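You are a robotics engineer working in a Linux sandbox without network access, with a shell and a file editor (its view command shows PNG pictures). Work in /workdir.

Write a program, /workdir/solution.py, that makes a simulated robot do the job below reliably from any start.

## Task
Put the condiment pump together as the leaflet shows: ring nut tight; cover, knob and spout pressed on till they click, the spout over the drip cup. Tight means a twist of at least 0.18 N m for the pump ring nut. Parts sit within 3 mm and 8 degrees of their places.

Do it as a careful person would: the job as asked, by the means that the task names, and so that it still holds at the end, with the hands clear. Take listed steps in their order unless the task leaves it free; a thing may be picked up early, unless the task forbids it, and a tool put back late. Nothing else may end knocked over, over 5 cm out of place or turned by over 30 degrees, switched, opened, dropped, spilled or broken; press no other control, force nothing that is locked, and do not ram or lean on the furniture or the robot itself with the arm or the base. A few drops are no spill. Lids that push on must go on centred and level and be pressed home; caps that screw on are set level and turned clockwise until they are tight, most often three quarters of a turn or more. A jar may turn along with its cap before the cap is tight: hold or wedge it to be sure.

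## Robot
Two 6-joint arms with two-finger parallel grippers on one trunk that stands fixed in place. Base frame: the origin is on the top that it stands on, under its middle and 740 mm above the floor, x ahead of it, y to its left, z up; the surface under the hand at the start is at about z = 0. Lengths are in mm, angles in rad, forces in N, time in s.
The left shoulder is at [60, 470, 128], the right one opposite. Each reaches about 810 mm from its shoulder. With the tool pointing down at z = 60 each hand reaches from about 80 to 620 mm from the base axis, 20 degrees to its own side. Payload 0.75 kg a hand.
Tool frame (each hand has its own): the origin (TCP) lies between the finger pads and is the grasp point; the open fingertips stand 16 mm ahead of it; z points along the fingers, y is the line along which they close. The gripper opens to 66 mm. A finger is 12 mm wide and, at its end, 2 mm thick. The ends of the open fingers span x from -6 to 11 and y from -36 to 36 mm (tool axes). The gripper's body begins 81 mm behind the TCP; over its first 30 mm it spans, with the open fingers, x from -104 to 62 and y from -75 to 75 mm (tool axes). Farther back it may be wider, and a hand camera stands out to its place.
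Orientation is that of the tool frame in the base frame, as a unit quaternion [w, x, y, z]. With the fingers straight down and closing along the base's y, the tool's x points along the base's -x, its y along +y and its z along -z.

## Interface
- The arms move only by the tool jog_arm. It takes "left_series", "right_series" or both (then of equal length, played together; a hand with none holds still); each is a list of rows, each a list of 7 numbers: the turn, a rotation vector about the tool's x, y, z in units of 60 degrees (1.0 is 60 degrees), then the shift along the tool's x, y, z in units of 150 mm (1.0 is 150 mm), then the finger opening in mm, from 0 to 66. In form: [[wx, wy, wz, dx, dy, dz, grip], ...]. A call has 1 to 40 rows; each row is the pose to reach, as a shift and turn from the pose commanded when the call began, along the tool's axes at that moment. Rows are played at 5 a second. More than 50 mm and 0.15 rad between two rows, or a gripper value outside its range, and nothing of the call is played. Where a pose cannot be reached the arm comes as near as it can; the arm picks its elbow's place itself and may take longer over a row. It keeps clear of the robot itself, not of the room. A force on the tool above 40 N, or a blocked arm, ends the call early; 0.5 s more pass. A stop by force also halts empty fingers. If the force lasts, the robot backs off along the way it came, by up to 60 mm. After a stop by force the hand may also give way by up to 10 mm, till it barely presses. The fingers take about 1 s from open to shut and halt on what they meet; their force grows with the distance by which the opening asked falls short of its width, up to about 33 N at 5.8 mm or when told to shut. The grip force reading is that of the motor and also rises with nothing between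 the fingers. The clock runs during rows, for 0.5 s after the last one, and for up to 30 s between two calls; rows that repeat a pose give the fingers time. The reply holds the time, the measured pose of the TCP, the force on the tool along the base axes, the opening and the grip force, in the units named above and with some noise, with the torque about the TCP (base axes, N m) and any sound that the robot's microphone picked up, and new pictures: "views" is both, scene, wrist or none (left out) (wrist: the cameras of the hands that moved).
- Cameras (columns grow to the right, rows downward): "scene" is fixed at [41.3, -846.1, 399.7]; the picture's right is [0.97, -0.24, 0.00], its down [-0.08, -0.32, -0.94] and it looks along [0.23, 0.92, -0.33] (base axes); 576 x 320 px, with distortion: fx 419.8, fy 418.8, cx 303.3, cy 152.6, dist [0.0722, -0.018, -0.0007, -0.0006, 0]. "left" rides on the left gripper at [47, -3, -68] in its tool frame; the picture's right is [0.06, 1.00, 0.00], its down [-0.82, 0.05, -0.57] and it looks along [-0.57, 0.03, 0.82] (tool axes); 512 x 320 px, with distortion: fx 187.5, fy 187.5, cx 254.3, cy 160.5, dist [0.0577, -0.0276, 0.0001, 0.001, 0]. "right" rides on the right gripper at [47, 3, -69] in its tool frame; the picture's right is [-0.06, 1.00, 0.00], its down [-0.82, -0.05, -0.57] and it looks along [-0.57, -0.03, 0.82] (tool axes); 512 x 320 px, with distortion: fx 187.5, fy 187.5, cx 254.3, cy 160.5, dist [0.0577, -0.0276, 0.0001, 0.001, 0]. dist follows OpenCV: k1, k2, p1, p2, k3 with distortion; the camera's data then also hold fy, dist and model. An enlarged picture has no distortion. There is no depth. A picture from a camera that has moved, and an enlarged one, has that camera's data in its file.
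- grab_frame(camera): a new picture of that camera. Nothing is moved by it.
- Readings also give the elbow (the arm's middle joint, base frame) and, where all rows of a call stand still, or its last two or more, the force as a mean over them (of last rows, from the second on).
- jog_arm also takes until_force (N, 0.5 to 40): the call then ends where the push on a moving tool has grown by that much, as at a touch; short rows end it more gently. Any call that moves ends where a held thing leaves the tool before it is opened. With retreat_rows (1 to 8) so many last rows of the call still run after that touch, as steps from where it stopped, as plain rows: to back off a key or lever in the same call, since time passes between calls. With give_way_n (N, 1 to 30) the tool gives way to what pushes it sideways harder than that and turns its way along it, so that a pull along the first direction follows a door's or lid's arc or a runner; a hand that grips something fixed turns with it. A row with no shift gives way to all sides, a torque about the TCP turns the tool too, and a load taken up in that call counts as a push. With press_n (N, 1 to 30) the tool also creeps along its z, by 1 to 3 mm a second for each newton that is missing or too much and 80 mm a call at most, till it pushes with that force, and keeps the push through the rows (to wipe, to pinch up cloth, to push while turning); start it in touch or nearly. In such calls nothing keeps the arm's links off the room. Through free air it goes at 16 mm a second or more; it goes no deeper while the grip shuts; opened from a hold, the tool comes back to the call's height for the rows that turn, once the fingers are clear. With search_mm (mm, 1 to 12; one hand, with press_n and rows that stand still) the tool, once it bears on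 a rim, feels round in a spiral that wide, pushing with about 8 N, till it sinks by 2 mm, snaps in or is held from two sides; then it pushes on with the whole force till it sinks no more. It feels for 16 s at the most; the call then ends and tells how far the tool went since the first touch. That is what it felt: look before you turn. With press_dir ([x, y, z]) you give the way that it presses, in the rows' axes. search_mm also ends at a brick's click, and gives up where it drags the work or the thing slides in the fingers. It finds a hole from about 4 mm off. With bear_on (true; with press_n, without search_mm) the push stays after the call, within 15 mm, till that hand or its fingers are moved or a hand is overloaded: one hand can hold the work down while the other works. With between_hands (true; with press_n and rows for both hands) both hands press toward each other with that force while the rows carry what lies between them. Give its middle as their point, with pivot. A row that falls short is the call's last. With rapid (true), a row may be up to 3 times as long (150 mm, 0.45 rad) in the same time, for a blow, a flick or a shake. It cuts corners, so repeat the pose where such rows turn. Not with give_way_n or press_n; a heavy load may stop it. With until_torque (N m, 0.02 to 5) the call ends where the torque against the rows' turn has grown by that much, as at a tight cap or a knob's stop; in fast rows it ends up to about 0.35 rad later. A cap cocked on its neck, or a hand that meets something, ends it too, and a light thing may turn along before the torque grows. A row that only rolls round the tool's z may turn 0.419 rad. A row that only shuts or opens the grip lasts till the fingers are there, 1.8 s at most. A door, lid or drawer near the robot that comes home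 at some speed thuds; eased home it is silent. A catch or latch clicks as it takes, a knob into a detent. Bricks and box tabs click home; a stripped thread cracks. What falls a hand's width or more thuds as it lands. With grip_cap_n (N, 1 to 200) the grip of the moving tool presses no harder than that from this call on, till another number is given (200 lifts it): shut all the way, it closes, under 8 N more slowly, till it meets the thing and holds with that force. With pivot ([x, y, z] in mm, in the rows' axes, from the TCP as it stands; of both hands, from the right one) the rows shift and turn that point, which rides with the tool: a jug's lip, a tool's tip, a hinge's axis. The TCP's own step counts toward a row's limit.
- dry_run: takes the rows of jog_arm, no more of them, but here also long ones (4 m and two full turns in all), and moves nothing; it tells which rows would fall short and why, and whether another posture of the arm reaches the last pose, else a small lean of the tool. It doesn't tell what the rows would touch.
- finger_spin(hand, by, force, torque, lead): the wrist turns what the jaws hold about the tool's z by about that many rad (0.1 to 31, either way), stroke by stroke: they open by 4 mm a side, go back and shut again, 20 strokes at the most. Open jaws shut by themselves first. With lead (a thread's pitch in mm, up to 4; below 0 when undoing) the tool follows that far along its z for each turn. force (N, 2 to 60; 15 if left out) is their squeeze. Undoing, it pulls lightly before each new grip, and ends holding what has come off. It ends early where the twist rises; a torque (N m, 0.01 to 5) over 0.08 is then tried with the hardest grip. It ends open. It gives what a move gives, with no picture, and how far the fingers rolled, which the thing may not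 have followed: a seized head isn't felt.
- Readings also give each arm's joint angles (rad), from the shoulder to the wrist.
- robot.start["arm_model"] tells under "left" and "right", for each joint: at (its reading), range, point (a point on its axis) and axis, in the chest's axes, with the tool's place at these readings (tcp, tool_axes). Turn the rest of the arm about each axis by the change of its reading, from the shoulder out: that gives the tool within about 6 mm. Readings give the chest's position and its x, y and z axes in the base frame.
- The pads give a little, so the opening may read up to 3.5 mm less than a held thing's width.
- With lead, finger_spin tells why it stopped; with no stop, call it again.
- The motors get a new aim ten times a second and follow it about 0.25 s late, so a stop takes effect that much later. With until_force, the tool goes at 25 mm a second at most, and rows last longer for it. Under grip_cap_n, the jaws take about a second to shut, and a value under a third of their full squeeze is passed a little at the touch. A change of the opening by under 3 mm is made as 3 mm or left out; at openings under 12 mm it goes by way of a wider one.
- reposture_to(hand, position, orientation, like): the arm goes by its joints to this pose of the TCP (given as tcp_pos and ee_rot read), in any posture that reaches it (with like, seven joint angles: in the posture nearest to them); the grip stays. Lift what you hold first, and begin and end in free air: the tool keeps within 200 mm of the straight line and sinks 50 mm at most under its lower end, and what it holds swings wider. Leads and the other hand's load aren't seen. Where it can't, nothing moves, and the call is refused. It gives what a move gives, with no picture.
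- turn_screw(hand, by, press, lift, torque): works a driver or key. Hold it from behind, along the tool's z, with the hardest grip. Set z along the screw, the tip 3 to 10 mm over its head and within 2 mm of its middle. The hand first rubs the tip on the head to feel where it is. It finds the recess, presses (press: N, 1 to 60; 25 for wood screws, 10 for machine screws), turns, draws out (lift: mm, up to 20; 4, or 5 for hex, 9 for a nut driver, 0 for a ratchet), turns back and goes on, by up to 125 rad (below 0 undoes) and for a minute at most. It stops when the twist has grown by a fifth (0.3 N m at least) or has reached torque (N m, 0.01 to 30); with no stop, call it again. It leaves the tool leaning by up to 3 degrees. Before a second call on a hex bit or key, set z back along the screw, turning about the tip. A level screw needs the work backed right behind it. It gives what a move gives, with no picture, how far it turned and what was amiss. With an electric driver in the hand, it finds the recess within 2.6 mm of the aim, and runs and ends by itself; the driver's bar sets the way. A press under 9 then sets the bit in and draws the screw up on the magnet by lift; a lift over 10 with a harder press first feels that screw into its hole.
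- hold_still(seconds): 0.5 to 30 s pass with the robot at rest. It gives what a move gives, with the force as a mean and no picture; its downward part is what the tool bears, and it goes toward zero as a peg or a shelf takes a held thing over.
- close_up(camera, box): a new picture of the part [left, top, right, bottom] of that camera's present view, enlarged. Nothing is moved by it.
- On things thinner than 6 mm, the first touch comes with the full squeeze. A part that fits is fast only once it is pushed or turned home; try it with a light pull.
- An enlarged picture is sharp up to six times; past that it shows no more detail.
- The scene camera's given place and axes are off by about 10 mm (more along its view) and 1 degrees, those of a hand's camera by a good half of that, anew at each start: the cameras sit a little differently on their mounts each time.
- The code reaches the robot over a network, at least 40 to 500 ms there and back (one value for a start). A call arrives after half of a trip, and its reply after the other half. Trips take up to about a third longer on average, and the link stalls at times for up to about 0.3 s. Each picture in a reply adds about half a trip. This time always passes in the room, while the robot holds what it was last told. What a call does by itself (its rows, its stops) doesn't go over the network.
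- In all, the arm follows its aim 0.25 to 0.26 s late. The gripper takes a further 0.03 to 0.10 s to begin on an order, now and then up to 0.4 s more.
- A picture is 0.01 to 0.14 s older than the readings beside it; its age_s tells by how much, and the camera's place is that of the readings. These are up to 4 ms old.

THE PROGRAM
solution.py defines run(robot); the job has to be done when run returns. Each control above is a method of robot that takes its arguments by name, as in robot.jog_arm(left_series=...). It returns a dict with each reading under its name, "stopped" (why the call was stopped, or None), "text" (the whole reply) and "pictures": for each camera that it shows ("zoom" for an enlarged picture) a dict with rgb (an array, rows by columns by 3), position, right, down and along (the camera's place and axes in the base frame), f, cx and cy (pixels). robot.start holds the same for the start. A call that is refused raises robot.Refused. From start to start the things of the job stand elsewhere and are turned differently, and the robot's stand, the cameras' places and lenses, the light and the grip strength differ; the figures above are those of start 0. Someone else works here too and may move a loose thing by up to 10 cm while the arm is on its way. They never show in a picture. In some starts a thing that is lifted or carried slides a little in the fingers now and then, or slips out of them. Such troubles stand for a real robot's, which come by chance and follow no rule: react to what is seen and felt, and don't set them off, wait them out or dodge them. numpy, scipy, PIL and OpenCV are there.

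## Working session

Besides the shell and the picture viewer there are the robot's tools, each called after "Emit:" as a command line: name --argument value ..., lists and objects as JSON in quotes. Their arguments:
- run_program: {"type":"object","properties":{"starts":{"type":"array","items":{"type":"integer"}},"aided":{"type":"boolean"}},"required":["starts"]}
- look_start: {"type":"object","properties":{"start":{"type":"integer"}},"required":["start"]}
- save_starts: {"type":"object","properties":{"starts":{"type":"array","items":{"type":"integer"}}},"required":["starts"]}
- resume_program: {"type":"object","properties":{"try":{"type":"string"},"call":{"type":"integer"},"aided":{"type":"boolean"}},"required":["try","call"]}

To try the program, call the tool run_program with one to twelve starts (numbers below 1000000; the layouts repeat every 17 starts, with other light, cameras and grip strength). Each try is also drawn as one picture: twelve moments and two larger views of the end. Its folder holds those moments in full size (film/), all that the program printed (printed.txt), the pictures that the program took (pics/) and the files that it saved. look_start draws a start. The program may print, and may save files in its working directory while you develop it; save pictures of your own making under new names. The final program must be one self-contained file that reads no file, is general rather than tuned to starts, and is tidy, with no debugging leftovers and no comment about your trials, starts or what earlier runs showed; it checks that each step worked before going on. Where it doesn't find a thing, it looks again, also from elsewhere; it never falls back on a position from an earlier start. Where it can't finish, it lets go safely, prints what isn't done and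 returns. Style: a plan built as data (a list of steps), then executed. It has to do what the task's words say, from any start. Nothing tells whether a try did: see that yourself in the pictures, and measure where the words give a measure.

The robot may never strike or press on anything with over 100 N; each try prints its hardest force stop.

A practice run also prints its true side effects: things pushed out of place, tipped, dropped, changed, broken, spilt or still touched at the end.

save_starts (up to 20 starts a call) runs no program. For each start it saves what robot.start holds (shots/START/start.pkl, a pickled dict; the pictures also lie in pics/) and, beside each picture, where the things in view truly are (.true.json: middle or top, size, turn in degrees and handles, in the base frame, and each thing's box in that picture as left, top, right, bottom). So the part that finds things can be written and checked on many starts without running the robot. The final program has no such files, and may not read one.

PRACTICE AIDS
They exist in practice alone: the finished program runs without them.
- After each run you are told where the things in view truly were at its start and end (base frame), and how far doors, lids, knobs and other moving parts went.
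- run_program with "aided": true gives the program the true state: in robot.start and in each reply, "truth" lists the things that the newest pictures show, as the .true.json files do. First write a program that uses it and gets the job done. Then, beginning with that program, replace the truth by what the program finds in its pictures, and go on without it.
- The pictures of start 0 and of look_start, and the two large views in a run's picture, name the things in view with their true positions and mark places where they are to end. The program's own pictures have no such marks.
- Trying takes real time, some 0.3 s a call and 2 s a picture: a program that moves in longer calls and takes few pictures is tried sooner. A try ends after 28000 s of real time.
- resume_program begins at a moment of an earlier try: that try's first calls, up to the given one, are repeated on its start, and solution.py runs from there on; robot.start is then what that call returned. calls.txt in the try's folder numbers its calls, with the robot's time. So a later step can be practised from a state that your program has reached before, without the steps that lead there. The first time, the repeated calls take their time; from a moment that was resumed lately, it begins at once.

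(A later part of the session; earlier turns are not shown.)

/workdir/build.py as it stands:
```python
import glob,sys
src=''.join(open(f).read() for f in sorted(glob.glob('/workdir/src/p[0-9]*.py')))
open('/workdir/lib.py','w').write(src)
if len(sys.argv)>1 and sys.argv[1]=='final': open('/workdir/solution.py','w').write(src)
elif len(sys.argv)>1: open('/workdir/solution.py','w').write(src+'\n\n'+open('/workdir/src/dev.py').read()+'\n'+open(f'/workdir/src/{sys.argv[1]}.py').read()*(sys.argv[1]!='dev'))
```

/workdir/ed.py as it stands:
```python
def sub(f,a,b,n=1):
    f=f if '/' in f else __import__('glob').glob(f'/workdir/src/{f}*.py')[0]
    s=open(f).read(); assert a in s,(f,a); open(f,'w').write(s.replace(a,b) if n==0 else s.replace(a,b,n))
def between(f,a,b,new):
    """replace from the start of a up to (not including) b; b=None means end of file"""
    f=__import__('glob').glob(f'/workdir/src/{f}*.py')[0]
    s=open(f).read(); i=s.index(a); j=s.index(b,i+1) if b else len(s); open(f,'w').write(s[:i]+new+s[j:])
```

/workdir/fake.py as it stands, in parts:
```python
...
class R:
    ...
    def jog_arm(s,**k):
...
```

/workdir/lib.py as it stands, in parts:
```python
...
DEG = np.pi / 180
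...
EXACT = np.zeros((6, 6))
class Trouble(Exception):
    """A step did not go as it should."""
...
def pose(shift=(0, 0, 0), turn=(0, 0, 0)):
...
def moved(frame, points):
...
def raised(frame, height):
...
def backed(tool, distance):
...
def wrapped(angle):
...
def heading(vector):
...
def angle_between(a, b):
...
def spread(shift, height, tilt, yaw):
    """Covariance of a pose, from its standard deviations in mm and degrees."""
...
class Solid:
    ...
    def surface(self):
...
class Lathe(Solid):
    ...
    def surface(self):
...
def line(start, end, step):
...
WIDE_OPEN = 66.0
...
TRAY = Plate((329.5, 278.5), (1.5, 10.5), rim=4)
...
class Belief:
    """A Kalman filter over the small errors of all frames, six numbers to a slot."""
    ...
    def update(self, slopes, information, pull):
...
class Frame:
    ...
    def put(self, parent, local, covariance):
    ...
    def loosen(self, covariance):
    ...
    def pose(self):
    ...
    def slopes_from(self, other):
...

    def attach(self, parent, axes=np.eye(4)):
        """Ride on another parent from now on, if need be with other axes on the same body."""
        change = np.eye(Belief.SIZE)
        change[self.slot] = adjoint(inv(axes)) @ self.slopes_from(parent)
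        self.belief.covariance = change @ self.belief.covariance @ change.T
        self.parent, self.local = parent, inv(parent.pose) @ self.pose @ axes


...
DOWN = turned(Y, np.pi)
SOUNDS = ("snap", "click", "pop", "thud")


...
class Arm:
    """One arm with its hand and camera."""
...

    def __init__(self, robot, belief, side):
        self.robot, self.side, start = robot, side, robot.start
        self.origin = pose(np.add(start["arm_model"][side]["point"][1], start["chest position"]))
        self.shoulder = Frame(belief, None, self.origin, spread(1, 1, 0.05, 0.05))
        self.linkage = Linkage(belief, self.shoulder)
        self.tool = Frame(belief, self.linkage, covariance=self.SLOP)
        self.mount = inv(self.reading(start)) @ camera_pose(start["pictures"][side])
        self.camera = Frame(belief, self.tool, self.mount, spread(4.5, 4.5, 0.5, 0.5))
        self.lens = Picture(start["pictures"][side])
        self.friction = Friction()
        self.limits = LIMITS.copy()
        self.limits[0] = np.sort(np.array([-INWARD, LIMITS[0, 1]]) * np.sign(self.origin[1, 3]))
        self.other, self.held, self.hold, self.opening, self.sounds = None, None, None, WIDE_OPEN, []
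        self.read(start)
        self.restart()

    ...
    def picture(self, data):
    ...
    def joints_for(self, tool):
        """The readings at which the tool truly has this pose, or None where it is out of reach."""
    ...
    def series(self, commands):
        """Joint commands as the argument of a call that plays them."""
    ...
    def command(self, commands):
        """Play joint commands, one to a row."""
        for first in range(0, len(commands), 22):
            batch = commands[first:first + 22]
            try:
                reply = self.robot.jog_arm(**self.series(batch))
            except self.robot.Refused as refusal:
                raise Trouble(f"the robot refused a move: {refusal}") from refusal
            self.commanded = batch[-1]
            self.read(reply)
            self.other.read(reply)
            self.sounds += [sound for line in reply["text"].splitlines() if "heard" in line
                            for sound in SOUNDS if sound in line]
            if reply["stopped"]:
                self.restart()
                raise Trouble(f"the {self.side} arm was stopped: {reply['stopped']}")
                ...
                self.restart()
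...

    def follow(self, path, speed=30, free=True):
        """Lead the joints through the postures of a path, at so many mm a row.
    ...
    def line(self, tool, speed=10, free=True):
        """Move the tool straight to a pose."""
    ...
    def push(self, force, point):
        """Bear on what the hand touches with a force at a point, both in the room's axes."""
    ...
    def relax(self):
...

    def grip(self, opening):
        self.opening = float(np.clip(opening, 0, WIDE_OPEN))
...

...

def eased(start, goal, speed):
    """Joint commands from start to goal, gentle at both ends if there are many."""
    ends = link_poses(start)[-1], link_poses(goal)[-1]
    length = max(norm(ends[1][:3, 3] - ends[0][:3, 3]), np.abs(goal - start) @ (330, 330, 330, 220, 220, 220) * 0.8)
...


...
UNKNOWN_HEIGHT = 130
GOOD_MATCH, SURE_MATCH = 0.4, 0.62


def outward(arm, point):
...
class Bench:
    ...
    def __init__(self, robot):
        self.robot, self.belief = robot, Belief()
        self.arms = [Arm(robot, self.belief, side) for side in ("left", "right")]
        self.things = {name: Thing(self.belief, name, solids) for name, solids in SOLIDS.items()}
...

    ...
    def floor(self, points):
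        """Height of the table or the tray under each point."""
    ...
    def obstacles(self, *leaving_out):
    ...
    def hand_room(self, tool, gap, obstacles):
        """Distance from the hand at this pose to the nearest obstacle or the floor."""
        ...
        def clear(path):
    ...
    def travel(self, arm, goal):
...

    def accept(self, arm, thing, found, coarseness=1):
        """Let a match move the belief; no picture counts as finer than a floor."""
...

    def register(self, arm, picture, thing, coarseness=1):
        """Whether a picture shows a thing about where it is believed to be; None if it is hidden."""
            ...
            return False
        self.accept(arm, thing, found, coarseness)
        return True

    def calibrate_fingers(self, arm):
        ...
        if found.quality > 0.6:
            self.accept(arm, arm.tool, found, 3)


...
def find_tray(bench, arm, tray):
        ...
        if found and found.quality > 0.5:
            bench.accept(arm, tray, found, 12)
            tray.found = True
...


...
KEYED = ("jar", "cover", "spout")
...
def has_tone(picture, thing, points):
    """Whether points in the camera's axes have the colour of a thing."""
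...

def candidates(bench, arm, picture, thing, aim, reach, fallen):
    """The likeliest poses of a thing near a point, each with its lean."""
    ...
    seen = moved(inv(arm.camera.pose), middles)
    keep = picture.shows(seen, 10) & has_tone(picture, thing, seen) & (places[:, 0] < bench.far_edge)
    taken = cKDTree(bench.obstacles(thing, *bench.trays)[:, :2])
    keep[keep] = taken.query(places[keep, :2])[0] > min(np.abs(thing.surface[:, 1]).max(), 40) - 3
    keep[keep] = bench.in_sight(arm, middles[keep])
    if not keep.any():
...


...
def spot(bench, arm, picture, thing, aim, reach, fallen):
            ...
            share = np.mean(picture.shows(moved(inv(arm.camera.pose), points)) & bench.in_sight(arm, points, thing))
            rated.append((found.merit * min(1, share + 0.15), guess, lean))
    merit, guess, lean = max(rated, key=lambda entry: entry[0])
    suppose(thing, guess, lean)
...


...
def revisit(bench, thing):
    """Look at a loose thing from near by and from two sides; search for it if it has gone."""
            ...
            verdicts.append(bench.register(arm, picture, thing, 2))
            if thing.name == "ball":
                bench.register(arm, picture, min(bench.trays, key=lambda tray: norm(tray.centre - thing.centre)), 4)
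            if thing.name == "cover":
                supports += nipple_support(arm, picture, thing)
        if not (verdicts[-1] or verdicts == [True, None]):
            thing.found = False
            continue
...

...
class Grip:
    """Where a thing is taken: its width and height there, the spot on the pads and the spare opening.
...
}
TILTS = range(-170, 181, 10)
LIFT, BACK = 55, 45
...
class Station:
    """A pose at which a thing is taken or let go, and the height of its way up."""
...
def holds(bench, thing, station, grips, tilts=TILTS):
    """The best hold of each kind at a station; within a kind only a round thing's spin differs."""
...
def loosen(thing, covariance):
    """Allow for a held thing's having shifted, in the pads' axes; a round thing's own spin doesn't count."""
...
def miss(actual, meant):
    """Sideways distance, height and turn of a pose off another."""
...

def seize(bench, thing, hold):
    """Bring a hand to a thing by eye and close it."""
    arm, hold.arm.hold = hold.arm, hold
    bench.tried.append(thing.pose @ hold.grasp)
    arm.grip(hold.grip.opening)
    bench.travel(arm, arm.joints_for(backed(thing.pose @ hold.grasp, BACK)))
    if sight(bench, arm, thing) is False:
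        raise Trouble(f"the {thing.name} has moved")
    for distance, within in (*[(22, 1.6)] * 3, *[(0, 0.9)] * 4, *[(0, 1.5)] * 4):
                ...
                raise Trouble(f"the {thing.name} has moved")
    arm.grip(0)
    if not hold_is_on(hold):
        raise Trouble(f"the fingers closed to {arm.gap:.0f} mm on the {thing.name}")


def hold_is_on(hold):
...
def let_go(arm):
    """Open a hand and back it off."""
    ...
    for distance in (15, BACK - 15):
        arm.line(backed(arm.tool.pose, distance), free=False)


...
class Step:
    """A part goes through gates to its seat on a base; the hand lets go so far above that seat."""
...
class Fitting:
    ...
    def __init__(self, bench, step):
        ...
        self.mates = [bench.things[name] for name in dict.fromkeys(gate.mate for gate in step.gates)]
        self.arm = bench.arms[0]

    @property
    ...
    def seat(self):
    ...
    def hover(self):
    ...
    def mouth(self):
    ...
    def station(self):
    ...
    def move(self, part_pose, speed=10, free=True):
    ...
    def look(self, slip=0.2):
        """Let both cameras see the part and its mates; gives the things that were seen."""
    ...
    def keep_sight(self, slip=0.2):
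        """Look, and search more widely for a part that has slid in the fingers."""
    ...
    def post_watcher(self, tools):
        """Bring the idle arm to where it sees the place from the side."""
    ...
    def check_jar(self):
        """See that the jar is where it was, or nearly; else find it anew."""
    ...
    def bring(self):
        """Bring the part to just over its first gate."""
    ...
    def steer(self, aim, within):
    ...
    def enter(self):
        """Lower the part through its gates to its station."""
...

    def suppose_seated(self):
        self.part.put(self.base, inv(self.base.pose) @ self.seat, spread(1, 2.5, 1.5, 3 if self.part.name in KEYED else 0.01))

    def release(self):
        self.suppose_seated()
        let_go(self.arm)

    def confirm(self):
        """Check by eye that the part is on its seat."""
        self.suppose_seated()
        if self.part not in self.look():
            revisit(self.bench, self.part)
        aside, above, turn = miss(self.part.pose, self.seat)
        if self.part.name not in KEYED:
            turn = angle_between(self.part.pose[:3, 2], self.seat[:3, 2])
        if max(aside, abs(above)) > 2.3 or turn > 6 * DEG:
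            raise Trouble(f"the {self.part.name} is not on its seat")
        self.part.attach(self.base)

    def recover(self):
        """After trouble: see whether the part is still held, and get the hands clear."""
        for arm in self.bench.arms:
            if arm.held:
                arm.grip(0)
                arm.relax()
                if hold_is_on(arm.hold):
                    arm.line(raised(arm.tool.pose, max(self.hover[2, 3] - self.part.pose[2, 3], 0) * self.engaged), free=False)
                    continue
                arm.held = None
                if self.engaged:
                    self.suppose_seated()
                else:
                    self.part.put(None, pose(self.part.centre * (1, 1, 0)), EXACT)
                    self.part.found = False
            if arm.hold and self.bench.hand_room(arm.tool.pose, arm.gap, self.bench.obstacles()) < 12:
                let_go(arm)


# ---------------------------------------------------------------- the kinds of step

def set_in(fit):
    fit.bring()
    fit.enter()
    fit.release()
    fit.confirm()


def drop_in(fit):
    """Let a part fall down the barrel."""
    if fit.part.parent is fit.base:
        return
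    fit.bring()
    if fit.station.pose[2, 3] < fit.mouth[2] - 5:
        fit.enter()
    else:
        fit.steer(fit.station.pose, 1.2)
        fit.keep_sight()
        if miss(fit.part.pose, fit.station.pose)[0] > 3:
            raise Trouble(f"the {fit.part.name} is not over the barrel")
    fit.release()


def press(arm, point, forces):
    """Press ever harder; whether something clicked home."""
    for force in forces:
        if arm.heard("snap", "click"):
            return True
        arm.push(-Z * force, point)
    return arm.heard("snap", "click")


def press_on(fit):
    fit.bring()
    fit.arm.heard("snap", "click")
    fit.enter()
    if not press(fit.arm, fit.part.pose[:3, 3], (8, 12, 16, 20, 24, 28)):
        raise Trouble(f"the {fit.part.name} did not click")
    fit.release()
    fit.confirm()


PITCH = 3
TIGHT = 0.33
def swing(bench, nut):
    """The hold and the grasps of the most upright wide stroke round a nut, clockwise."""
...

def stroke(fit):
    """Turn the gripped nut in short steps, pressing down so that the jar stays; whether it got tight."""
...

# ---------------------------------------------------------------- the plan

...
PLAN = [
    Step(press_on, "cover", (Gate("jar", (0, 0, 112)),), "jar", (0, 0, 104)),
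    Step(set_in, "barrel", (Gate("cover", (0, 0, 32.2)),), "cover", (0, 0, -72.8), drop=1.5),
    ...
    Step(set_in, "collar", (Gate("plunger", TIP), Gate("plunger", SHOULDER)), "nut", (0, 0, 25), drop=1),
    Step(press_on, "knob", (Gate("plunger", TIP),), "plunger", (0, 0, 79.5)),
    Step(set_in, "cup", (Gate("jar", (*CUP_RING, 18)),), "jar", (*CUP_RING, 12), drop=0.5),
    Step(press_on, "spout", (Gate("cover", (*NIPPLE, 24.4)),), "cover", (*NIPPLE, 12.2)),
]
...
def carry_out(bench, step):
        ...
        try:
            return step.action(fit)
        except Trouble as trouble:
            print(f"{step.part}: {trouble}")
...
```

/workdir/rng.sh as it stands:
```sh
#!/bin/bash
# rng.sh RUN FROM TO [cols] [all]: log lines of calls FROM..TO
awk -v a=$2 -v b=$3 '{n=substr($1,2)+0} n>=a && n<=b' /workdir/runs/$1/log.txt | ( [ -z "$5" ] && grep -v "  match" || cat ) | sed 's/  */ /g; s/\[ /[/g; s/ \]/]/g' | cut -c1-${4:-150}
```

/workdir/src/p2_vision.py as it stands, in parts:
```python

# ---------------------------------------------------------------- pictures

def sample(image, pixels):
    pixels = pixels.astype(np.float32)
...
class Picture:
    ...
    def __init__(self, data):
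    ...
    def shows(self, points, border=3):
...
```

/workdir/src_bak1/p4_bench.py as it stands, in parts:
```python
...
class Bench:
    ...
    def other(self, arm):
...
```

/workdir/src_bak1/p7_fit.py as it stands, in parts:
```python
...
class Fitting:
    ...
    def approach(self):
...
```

View /workdir/v/a.png

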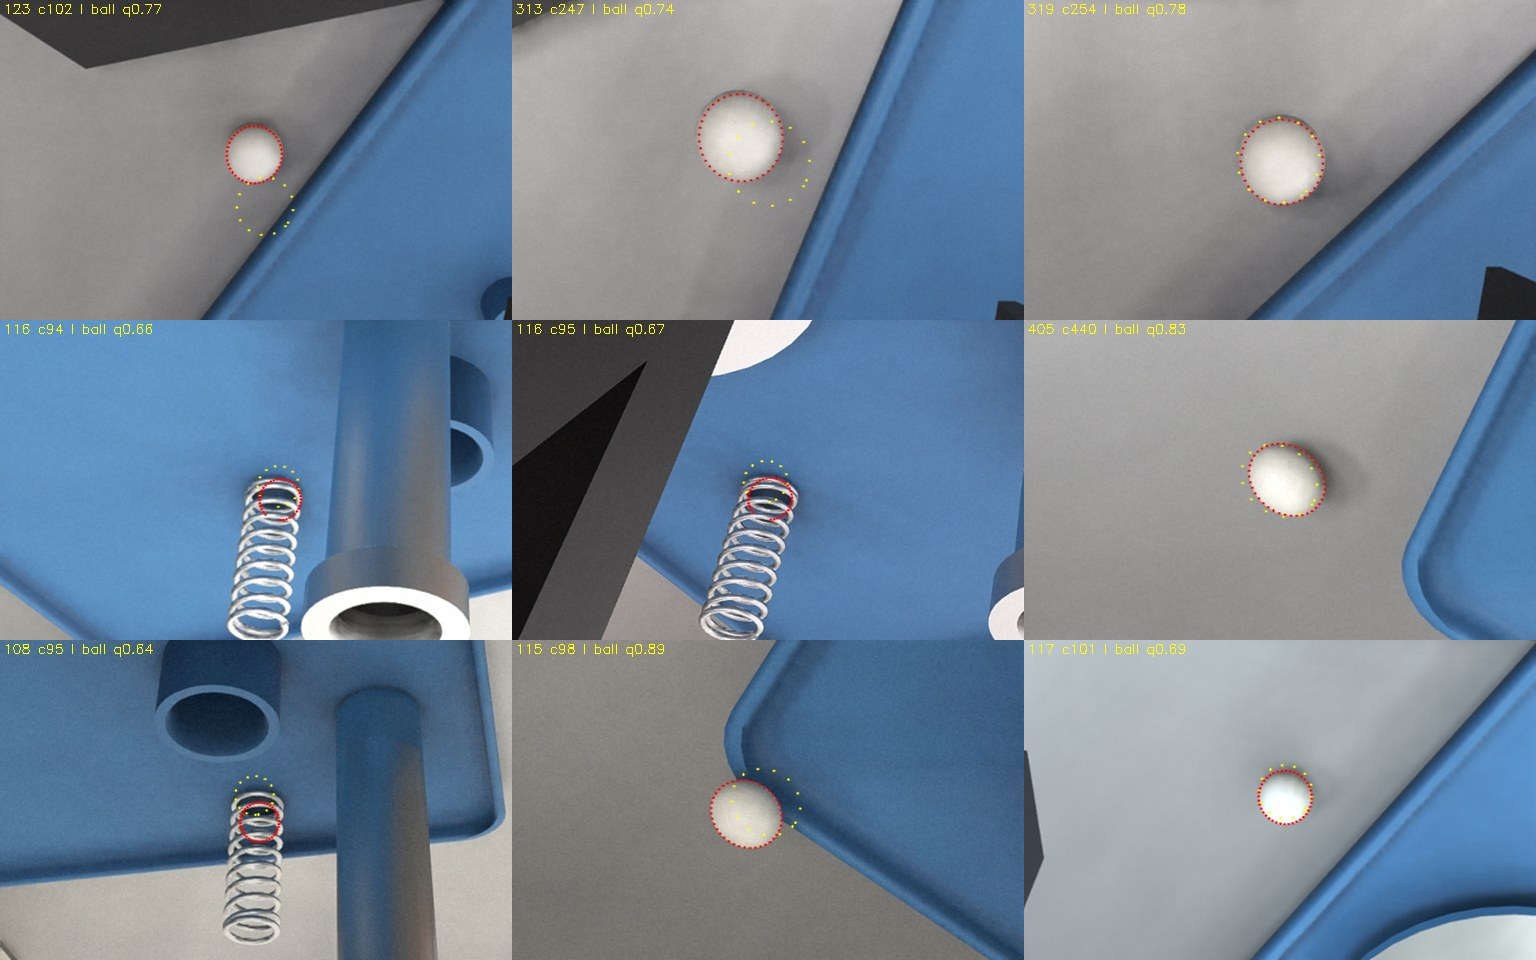

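```bash
cd /workdir
for s in 1 2 5 7 10 16; do sed -n '/STEP tight/,/STEP collar/p' runs/040_start$s/log.txt | awk '/REL/{gsub(/\[|\]/," "); printf "\nz=%s truth=%s:", $7,$11} /line/{printf " %s",$NF}' | tail -3; echo " <- $s"; done; ./rng.sh 040_start1 550 556
```

```text
z=1.35 truth=127.0,: 0.02 0.06 0.08 0.00 0.06 0.06 0.03 0.04 0.05 0.03 0.01 0.06 0.01 0.07 0.02 0.07 0.01 0.02
z=0.37 truth=126.0,: -0.03 0.02 -0.01 0.03 0.05 0.02 0.02 0.11 0.32 0.52 0.03 0.03
z=-0.07 truth=126.0,: <- 1
z=2.21 truth=129.0,: 0.08 -0.11 -0.02 -0.03 0.04 0.05 0.00 0.05 -0.03 -0.01 -0.08 0.02 0.02 0.05 0.00 0.05 -0.07 -0.07 0.03 0.05
z=1.04 truth=127.0,: 0.00 0.02 0.09 0.02 0.00 0.05 0.01 0.05 -0.01 0.01 0.09 -0.05 -0.03 0.01 0.06 0.01 0.09 0.07 0.07 0.31 0.51 0.00 0.02
z=0.01 truth=126.0,: <- 2
z=0.85 truth=127.0,: 0.07 -0.02 -0.03 -0.04 0.03 0.04 0.03 0.07 0.01 0.05 0.07 0.04 0.09 0.08 0.02 0.04 0.01
z=0.05 truth=126.0,: 0.06 0.07 -0.08 0.18 0.39 -0.03 -0.03
z=-0.13 truth=126.0,: <- 5
z=1.33 truth=127.0,: 0.07 -0.05 0.01 -0.01 0.06 0.05 -0.01 0.04 0.04 0.05 0.02 0.00 -0.01 0.03 0.01 0.12 0.02 0.02
z=0.43 truth=127.0,: 0.10 0.04 0.05 0.03 0.09 0.01 0.04 0.05 0.03 0.06 0.26 0.44 0.03 0.00
z=-0.06 truth=126.0,: <- 7
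z=1.08 truth=127.0,: 0.02 -0.05 0.01 -0.06 0.06 0.02 0.02 0.04 0.03 0.00 0.04 0.04 0.06 -0.04 0.06 -0.01 -0.05 0.04 0.02 -0.04 -0.01 0.06 0.06
z=-0.01 truth=126.0,: 0.02 0.28 0.57 0.00 0.01
z=0.03 truth=126.0,: <- 10
z=0.73 truth=127.0,: 0.00 0.01 -0.02 -0.04 0.00 0.05 -0.01 0.05 0.06 0.06 0.03 0.00 0.04 -0.01 0.06 0.01 0.02 0.02 0.04 0.04 0.05 0.01 0.06 0.09
z=-0.32 truth=126.0,: 0.02 0.04 0.03 0.02 0.10 0.40 0.05 -0.02
z=-0.49 truth=126.0,: <- 16
[550] line r to [384.3 -271. 86.6] err [0.88 0.41 -0.52] rot [0.17 -0.08 0.1] F [0.4 -0.4 -2.5] gap 22.20 Tz 0.02
[552] grip r 0.00 -> 10.70 33.60
[554] line r to [384.3 -270.8 98.1] err [1.18 1.05 0.18] rot [-0.12 -0.12 0.25] F [3.5 2.8 -1.9] gap 10.70 Tz -0.01
[555] line r to [385.5 -269.8 116.3] err [0.08 0.62 -0.57] rot [-0.16 0.08 0.3] F [2.9 2.5 -0.2] gap 10.70 Tz -0.02
[556] STOPPED jog_arm stopped in row 8 (right hand): the held thing left the tool; the commanded pose is now the measured one
[556] STOPTEXT ["right joints allow a turn about the tool's z of: [2.967, -2.967]", 'stops so far: 3, the hardest at 40 N', 'stopped in row 8 (right h
[556] SAY plunger: the right arm was stopped: stopped in row 8 (right hand): the held thing left the tool; the commanded pose is now the measured one
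[556] WHERE command < command < follow < follow < line < pick_up < fetch < bring < set_in < carry_out
```

```bash
cd /workdir; cp -r src src_bak2; python - <<'E'
from ed import *
# ---- arm: shared sounds, squeeze
sub('p3','def __init__(self, robot, belief, side):','def __init__(self, robot, belief, side, sounds):')
sub('p3','''        self.other, self.held, self.hold, self.opening, self.sounds = None, None, None, WIDE_OPEN, []
''','''        self.other, self.held, self.hold, self.sounds = None, None, None, sounds
        self.opening, self.squeeze = WIDE_OPEN, FULL_SQUEEZE
''')
sub('p3','''SOUNDS = ("snap", "click", "pop", "thud")
''','''FULL_SQUEEZE = 200
SOUNDS = {"snap": "click", "click": "click", "pop": "pop"}
''')
sub('p3','self.robot.jog_arm(**self.series(batch))','self.robot.jog_arm(**self.series(batch), grip_cap_n=self.squeeze)')
sub('p3','''            self.sounds += [sound for line in reply["text"].splitlines() if "heard" in line
                            for sound in SOUNDS if sound in line]
''','''            self.sounds.update(sound for line in reply["text"].splitlines() if "heard" in line
                               for word, sound in SOUNDS.items() if word in line)
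''')
between('p3','    def grip(self, opening):','\n\ndef eased','''    def grip(self, opening, squeeze=FULL_SQUEEZE):
        self.opening, self.squeeze = float(np.clip(opening, 0, WIDE_OPEN)), squeeze
        self.command([self.commanded] * 3)
''')
sub('p4','''        self.robot, self.belief = robot, Belief()
        self.arms = [Arm(robot, self.belief, side) for side in ("left", "right")]''','''        self.robot, self.belief, self.sounds = robot, Belief(), set()
        self.arms = [Arm(robot, self.belief, side, self.sounds) for side in ("left", "right")]''')
between('p4','    def accept(self','    def register','''    def accept(self, arm, thing, found, floor):
        """Let a match move the belief; no picture counts as finer than a floor."""
        damping = inv(np.eye(6) + found.information @ floor)
        self.belief.update(thing.slopes_from(arm.camera), damping @ found.information, damping @ found.pull)

''')
sub('p4','''        self.accept(arm, thing, found, coarseness)
        return True''','''        sight = np.r_[moved(inv(thing.pose), arm.camera.pose[:3, 3]) - thing.middle, 0, 0, 0]
        size_error = (0.5 if thing.name == "ball" else 0.04) / thing.radius
        self.accept(arm, thing, found, FINEST * coarseness ** 2 + np.outer(sight, sight) * size_error ** 2)
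        return True''')
sub('p4','self.accept(arm, arm.tool, found, 3)','self.accept(arm, arm.tool, found, FINEST * 3 ** 2)')
sub('p4','GOOD_MATCH, SURE_MATCH = 0.4, 0.62\n','GOOD_MATCH, SURE_MATCH = 0.4, 0.62\nFINEST = spread(0.1, 0.1, 0.12, 0.15)\n')
sub('p5','bench.accept(arm, tray, found, 12)','bench.accept(arm, tray, found, FINEST * 12 ** 2)')
# ---- search: vacant places, ball's tone
sub('p5','''def candidates(bench''','''def vacant(bench, thing, places):
    """At which places a thing may be: near the trays, and not inside something else."""
    others = [other.centre for other in bench.known if other not in (thing, *bench.trays)]
    room = cKDTree(np.vstack([bench.obstacles(thing, *bench.trays), *others])[:, :2]).query(places[:, :2])[0]
    aside = np.min([np.abs(places[:, 1] - tray.pose[1, 3]) for tray in bench.trays], axis=0)
    return ((room > min(np.abs(thing.surface[:, 1]).max(), 40) - 3) & (aside < TRAY.half[1] + 180)
            & (places[:, 0] > 0) & (places[:, 0] < bench.far_edge))


def candidates(bench''')
sub('p5','''    keep = picture.shows(seen, 10) & has_tone(picture, thing, seen) & (places[:, 0] < bench.far_edge)
    taken = cKDTree(bench.obstacles(thing, *bench.trays)[:, :2])
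    keep[keep] = taken.query(places[keep, :2])[0] > min(np.abs(thing.surface[:, 1]).max(), 40) - 3
''','''    keep = picture.shows(seen, 10) & has_tone(picture, thing, seen) & vacant(bench, thing, places)
''')
sub('p5','''            rated.append((found.merit * min(1, share + 0.15), guess, lean))
''','''            if thing.name == "ball":
                middle = moved(seen, thing.middle)
                inner = moved(inv(arm.camera.pose), (points + middle) / 2)
                share = min(share, has_tone(picture, thing, inner).mean()) * vacant(bench, thing, middle[None])[0]
            rated.append((found.merit * min(1, share + 0.15), guess, lean))
''')
sub('p5','''    aside = np.min([np.abs(places[:, 1] - tray.pose[1, 3]) for tray in bench.trays], axis=0)
    return ((room > min(np.abs(thing.surface[:, 1]).max(), 40) - 3) & (aside < TRAY.half[1] + 180)
            & (places[:, 0] > 0) & (places[:, 0] < bench.far_edge))
''','''    left, right = (tray.pose[1, 3] for tray in bench.trays)
    near = np.abs(places[:, 1] - (left + right) / 2) < (left - right) / 2 + TRAY.half[1] + 130
    near &= (places[:, 0] > 0) & (places[:, 0] < bench.far_edge)
    return near & (room > min(np.abs(thing.surface[:, 1]).max(), 40) - 3)
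''')
# ---- grasp: approach, let_go
sub('p6','''def seize(bench, thing, hold):
    """Bring a hand to a thing by eye and close it."""''','''def approach(bench, thing, hold):
    """Bring a hand to a thing by eye."""''')
sub('p6','''    arm.grip(0)
    if not hold_is_on(hold):
        raise Trouble(f"the fingers closed to {arm.gap:.0f} mm on the {thing.name}")
''','''

def seize(bench, thing, hold):
    approach(bench, thing, hold)
    hold.arm.grip(0)
    if not hold_is_on(hold):
        raise Trouble(f"the fingers closed to {hold.arm.gap:.0f} mm on the {thing.name}")
''')
sub('p6','''        arm.line(backed(arm.tool.pose, distance), free=False)
''','''        if arm.joints_for(backed(arm.tool.pose, distance)) is not None:
            arm.line(backed(arm.tool.pose, distance), free=False)
''')
sub('p6','TILTS = range','''FINGERTIP = (3.5, 0, 16)
TOPS = {"cover": Grip(50, 17.5, FINGERTIP), "knob": Grip(0, 32, FINGERTIP, 12)}
TILTS = range''')
# ---- fitting
sub('p7','        self.arm = bench.arms[0]\n','        self.arm, self.placed, self.clicked = bench.arms[0], False, False\n')
between('p7','    def suppose_seated(self):','\n\n# -------' if False else None,'''    def suppose_seated(self):
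        doubt = spread(1, 2.5, 1.5, 3 if self.part.name in KEYED else 0.01)
        self.part.put(self.base, inv(self.base.pose) @ self.seat, doubt)
        self.placed = True

    def release(self):
        self.suppose_seated()
        let_go(self.arm)

    def listen(self):
        """Whether the part has been heard to click home."""
        self.clicked |= "click" in self.bench.sounds
        self.bench.sounds.discard("click")
        return self.clicked

    def inspect(self):
        """How far the part is seen to lie and to be turned off its seat."""
        self.suppose_seated()
        if self.part not in self.look():
            self.placed = self.clicked
            revisit(self.bench, self.part)
        self.part.attach(self.base)
        aside, above, turn = miss(self.part.pose, self.seat)
        if self.part.name not in KEYED:
            turn = angle_between(self.part.pose[:3, 2], self.seat[:3, 2])
        return max(aside, abs(above)), turn

    def require(self, condition, complaint):
        """Where the condition fails, the part is to be taken off and put on anew."""
        self.placed = condition
        if not condition:
            self.clicked = False
            raise Trouble(f"the {self.part.name} {complaint}")

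    def confirm(self):
        distance, turn = self.inspect()
        self.require(distance < 2.3 and turn < 6 * DEG, "is not on its seat")

    def recover(self):
        """After trouble: see whether the part is still held, and get the hands clear."""
        for arm in self.bench.arms:
            if arm.held:
                arm.grip(0)
                arm.relax()
                if hold_is_on(arm.hold) and not (self.engaged and self.listen()):
                    rise = max(self.hover[2, 3] - self.part.pose[2, 3], 0) * self.engaged
                    arm.line(raised(arm.tool.pose, rise), free=False)
                    continue
                arm.held = None
                if self.engaged:
                    self.suppose_seated()
                else:
                    self.part.put(None, pose(self.part.centre * (1, 1, 0)), EXACT)
                    self.part.found = False
            if arm.hold and self.bench.hand_room(arm.tool.pose, arm.gap, self.bench.obstacles()) < 12:
                let_go(arm)
''')
between('p8','def set_in(fit):','PITCH = 3','''def set_in(fit):
    if not fit.placed:
        fit.bring()
        fit.enter()
        fit.release()
    fit.confirm()


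def drop_in(fit):
    """Let a part fall down the barrel."""
    if fit.placed:
        return
    fit.bring()
    if fit.station.pose[2, 3] < fit.mouth[2] - 5:
        fit.enter()
    else:
        fit.steer(fit.station.pose, 1.2)
        fit.keep_sight()
        fit.require(miss(fit.part.pose, fit.station.pose)[0] < 3, "is not over the barrel")
    fit.release()


def press(arm, point):
    """Press ever harder, until something clicks."""
    for force in range(8, 29, 4):
        if "click" not in arm.sounds:
            arm.push(-Z * force, point)


def press_top(bench, thing):
    """Press on a thing with the fingertips, which leave it free to level itself."""
    options = holds(bench, thing, Station(thing.pose, bench.obstacles(thing), 15), [TOPS[thing.name]]).values()
    if not options:
        raise Trouble(f"no hand can press on the {thing.name}")
    hold = max(options, key=lambda hold: hold.merit - norm((thing.pose @ hold.grasp - hold.arm.tool.pose) * (1, 1, 1, 0.01)))
    approach(bench, thing, hold)
    hold.arm.line(raised(hold.arm.tool.pose, -4), 3, False)
    press(hold.arm, moved(hold.arm.tool.pose, FINGERTIP))
    let_go(hold.arm)


def mend(bench):
    """After a catch has popped, press the pump down again; whether that made it click."""
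    cover, knob = bench.things["cover"], bench.things["knob"]
    cover.loosen(spread(0.5, 0.5, 0.3, 3))
    bench.sounds.discard("click")
    press_top(bench, knob if knob.carrier is cover.carrier else cover)
    clicked = "click" in bench.sounds
    bench.sounds.clear()
    return clicked


def press_on(fit):
    """Set a part on and press it home from above."""
    if not fit.placed:
        fit.bring()
        fit.enter()
        fit.release()
    if not fit.listen():
        press_top(fit.bench, fit.part)
    fit.require(fit.listen(), "did not click")
    fit.inspect()


def push_on(fit):
    """Press a part home in the fingers, which keep it from turning."""
    if not fit.placed:
        fit.bring()
        fit.bench.sounds.clear()
        fit.enter()
        press(fit.arm, fit.part.pose[:3, 3])
        fit.require(fit.listen(), "did not click")
        fit.release()
    if "pop" in fit.bench.sounds:
        fit.require(mend(fit.bench), "has come off again")
    fit.require(fit.listen(), "did not click")
    fit.require(fit.inspect()[1] < 6.5 * DEG, "points the wrong way")


''')
between('p8','def stroke(fit):','# ---------------------------------------------------------------- the plan','''def run_down(fit, grasps):
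    """Turn the loose nut through a stroke; the grip is too light to wrench the cover off."""
    start, count = fit.part.pose[:3, 3], len(grasps)
    path = [fit.arm.joints_for(pose(start - Z * 2 * i / count) @ grasp) for i, grasp in enumerate(grasps)]
    fit.arm.follow(path[1:], 12, False)


def tighten(fit):
    """Turn the nut in short steps, pressing down so that the jar stays; whether it got tight."""
    arm, nut = fit.arm, fit.part
    arm.push(-12 * Z, nut.centre)
    for _ in range(18):
        fit.move(pose(nut.pose[:3, 3], -Z * 6 * DEG) @ pose(-nut.pose[:3, 3]) @ nut.pose, 20, False)
        if "pop" in arm.sounds:
            return False
        if arm.reply[arm.side + "_wrist_torque"][2] > TIGHT:
            return True
    return False


def screw_tight(fit):
    bench, nut = fit.bench, fit.part
    hold, grasps = swing(bench, nut)
    arm = fit.arm = hold.arm
    fit.post_watcher([pose(nut.pose[:3, 3]) @ grasp for grasp in grasps[::3]])
    arm.hold = hold
    arm.grip(hold.grip.opening)
    bench.travel(arm, arm.joints_for(pose(nut.pose[:3, 3] + 12 * Z) @ grasps[0]))
    fit.check_jar()
    for stroke in range(18):
        if nut not in fit.look():
            raise Trouble("the nut does not show")
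        for _ in range(4):
            aside, above, _ = miss(arm.tool.pose, pose(nut.pose[:3, 3]) @ grasps[0])
            if aside > 1 or abs(above) > 2:
                arm.line(pose(nut.pose[:3, 3]) @ grasps[0])
        loose = miss(nut.pose, fit.seat)[1] > 0.6 and stroke < 11
        arm.grip(0, 8 if loose else FULL_SQUEEZE)
        if not hold_is_on(hold):
            raise Trouble("the fingers missed the nut")
        local, start = nut.local, arm.tool.pose
        nut.attach(arm.tool)
        try:
            tight = run_down(fit, grasps) if loose else tighten(fit)
        finally:
            turn = wrapped(heading(start[:3, 1]) - heading(arm.tool.pose[:3, 1]))
            nut.put(fit.base, raised(local, -PITCH * turn / (2 * np.pi)), spread(0.3, 0.3, 0.2, 0.01))
            fit.jar.loosen(spread(2, 0, 0, 3))
        if tight:
            let_go(arm)
            return fit.confirm()
        if "pop" in bench.sounds:
            raise Trouble("the cover has come loose")
        arm.relax()
        arm.grip(hold.grip.opening)
        arm.follow([arm.joints_for(pose(nut.pose[:3, 3]) @ grasp) for grasp in grasps[::-1]], 20)
    raise Trouble("the nut does not get tight")


''')
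sub('p8','"jar", (0, 0, 104)),','"jar", (0, 0, 104), drop=1),')
sub('p8','"plunger", (0, 0, 79.5)),','"plunger", (0, 0, 79.5), drop=2.5),')
sub('p8','Step(press_on, "spout"','Step(push_on, "spout"')
sub('p8','''        try:
            return step.action(fit)''','''        try:
            if "pop" in bench.sounds and not any(arm.held for arm in bench.arms):
                mend(bench)
            return step.action(fit)''')
sub('p3','''    def attach(self, parent, axes=np.eye(4)):''','''    def attach(self, parent, axes=np.eye(4)):''')
E
grep -n "heard(" src/p*.py; python build.py x7; python -c "import lib"; grep -n "def sample" -A8 src/p2_vision.py; grep -n "def shows" -A8 src/p2_vision.py
```

```text
5:def sample(image, pixels):
6-    pixels = pixels.astype(np.float32)
7-    return cv2.remap(image, pixels[..., 0], pixels[..., 1], cv2.INTER_LINEAR)
8-
9-
10-def camera_pose(data):
11-    result = pose(data["position"])
12-    result[:3, :3] = Rotation.from_matrix(np.c_[data["right"], data["down"], data["along"]]).as_matrix()
13-    return result
38:    def shows(self, points, border=3):
39-        pixels = self.project(points)
40-        return (points[..., 2] > 15) & ((pixels > border) & (pixels < self.size - 1 - border)).all(-1)
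41-
42-    def normals(self, points, tangents):
43-        pixels = self.project(points)
44-        return pixels, unit(self.project(points + 0.05 * tangents) - pixels)[..., ::-1] * (-1, 1)
45-
46-    @cached_property
```

```bash
cd /workdir; python - <<'E'
from ed import *
sub('p7','''        if self.part not in self.look():
            self.placed = self.clicked
            revisit(self.bench, self.part)
''','''        if self.part not in self.look() and not self.clicked:
            self.placed = False
            revisit(self.bench, self.part)
''')
sub('p6','''    arm.relax()
    arm.held = None
''','''    arm.held = None
    arm.relax()
''')
E
grep -n "def mend" -A3 src/p8_finish.py; grep -n "FINEST" src/p*.py | wc -l; python build.py x7; python -c "import lib" && echo ok
```

```text
46:def mend(bench):
47-    """After a catch has popped, press the pump down again; whether that made it click."""
48-    cover, knob = bench.things["cover"], bench.things["knob"]
49-    cover.loosen(spread(0.5, 0.5, 0.3, 3))
4
ok
```

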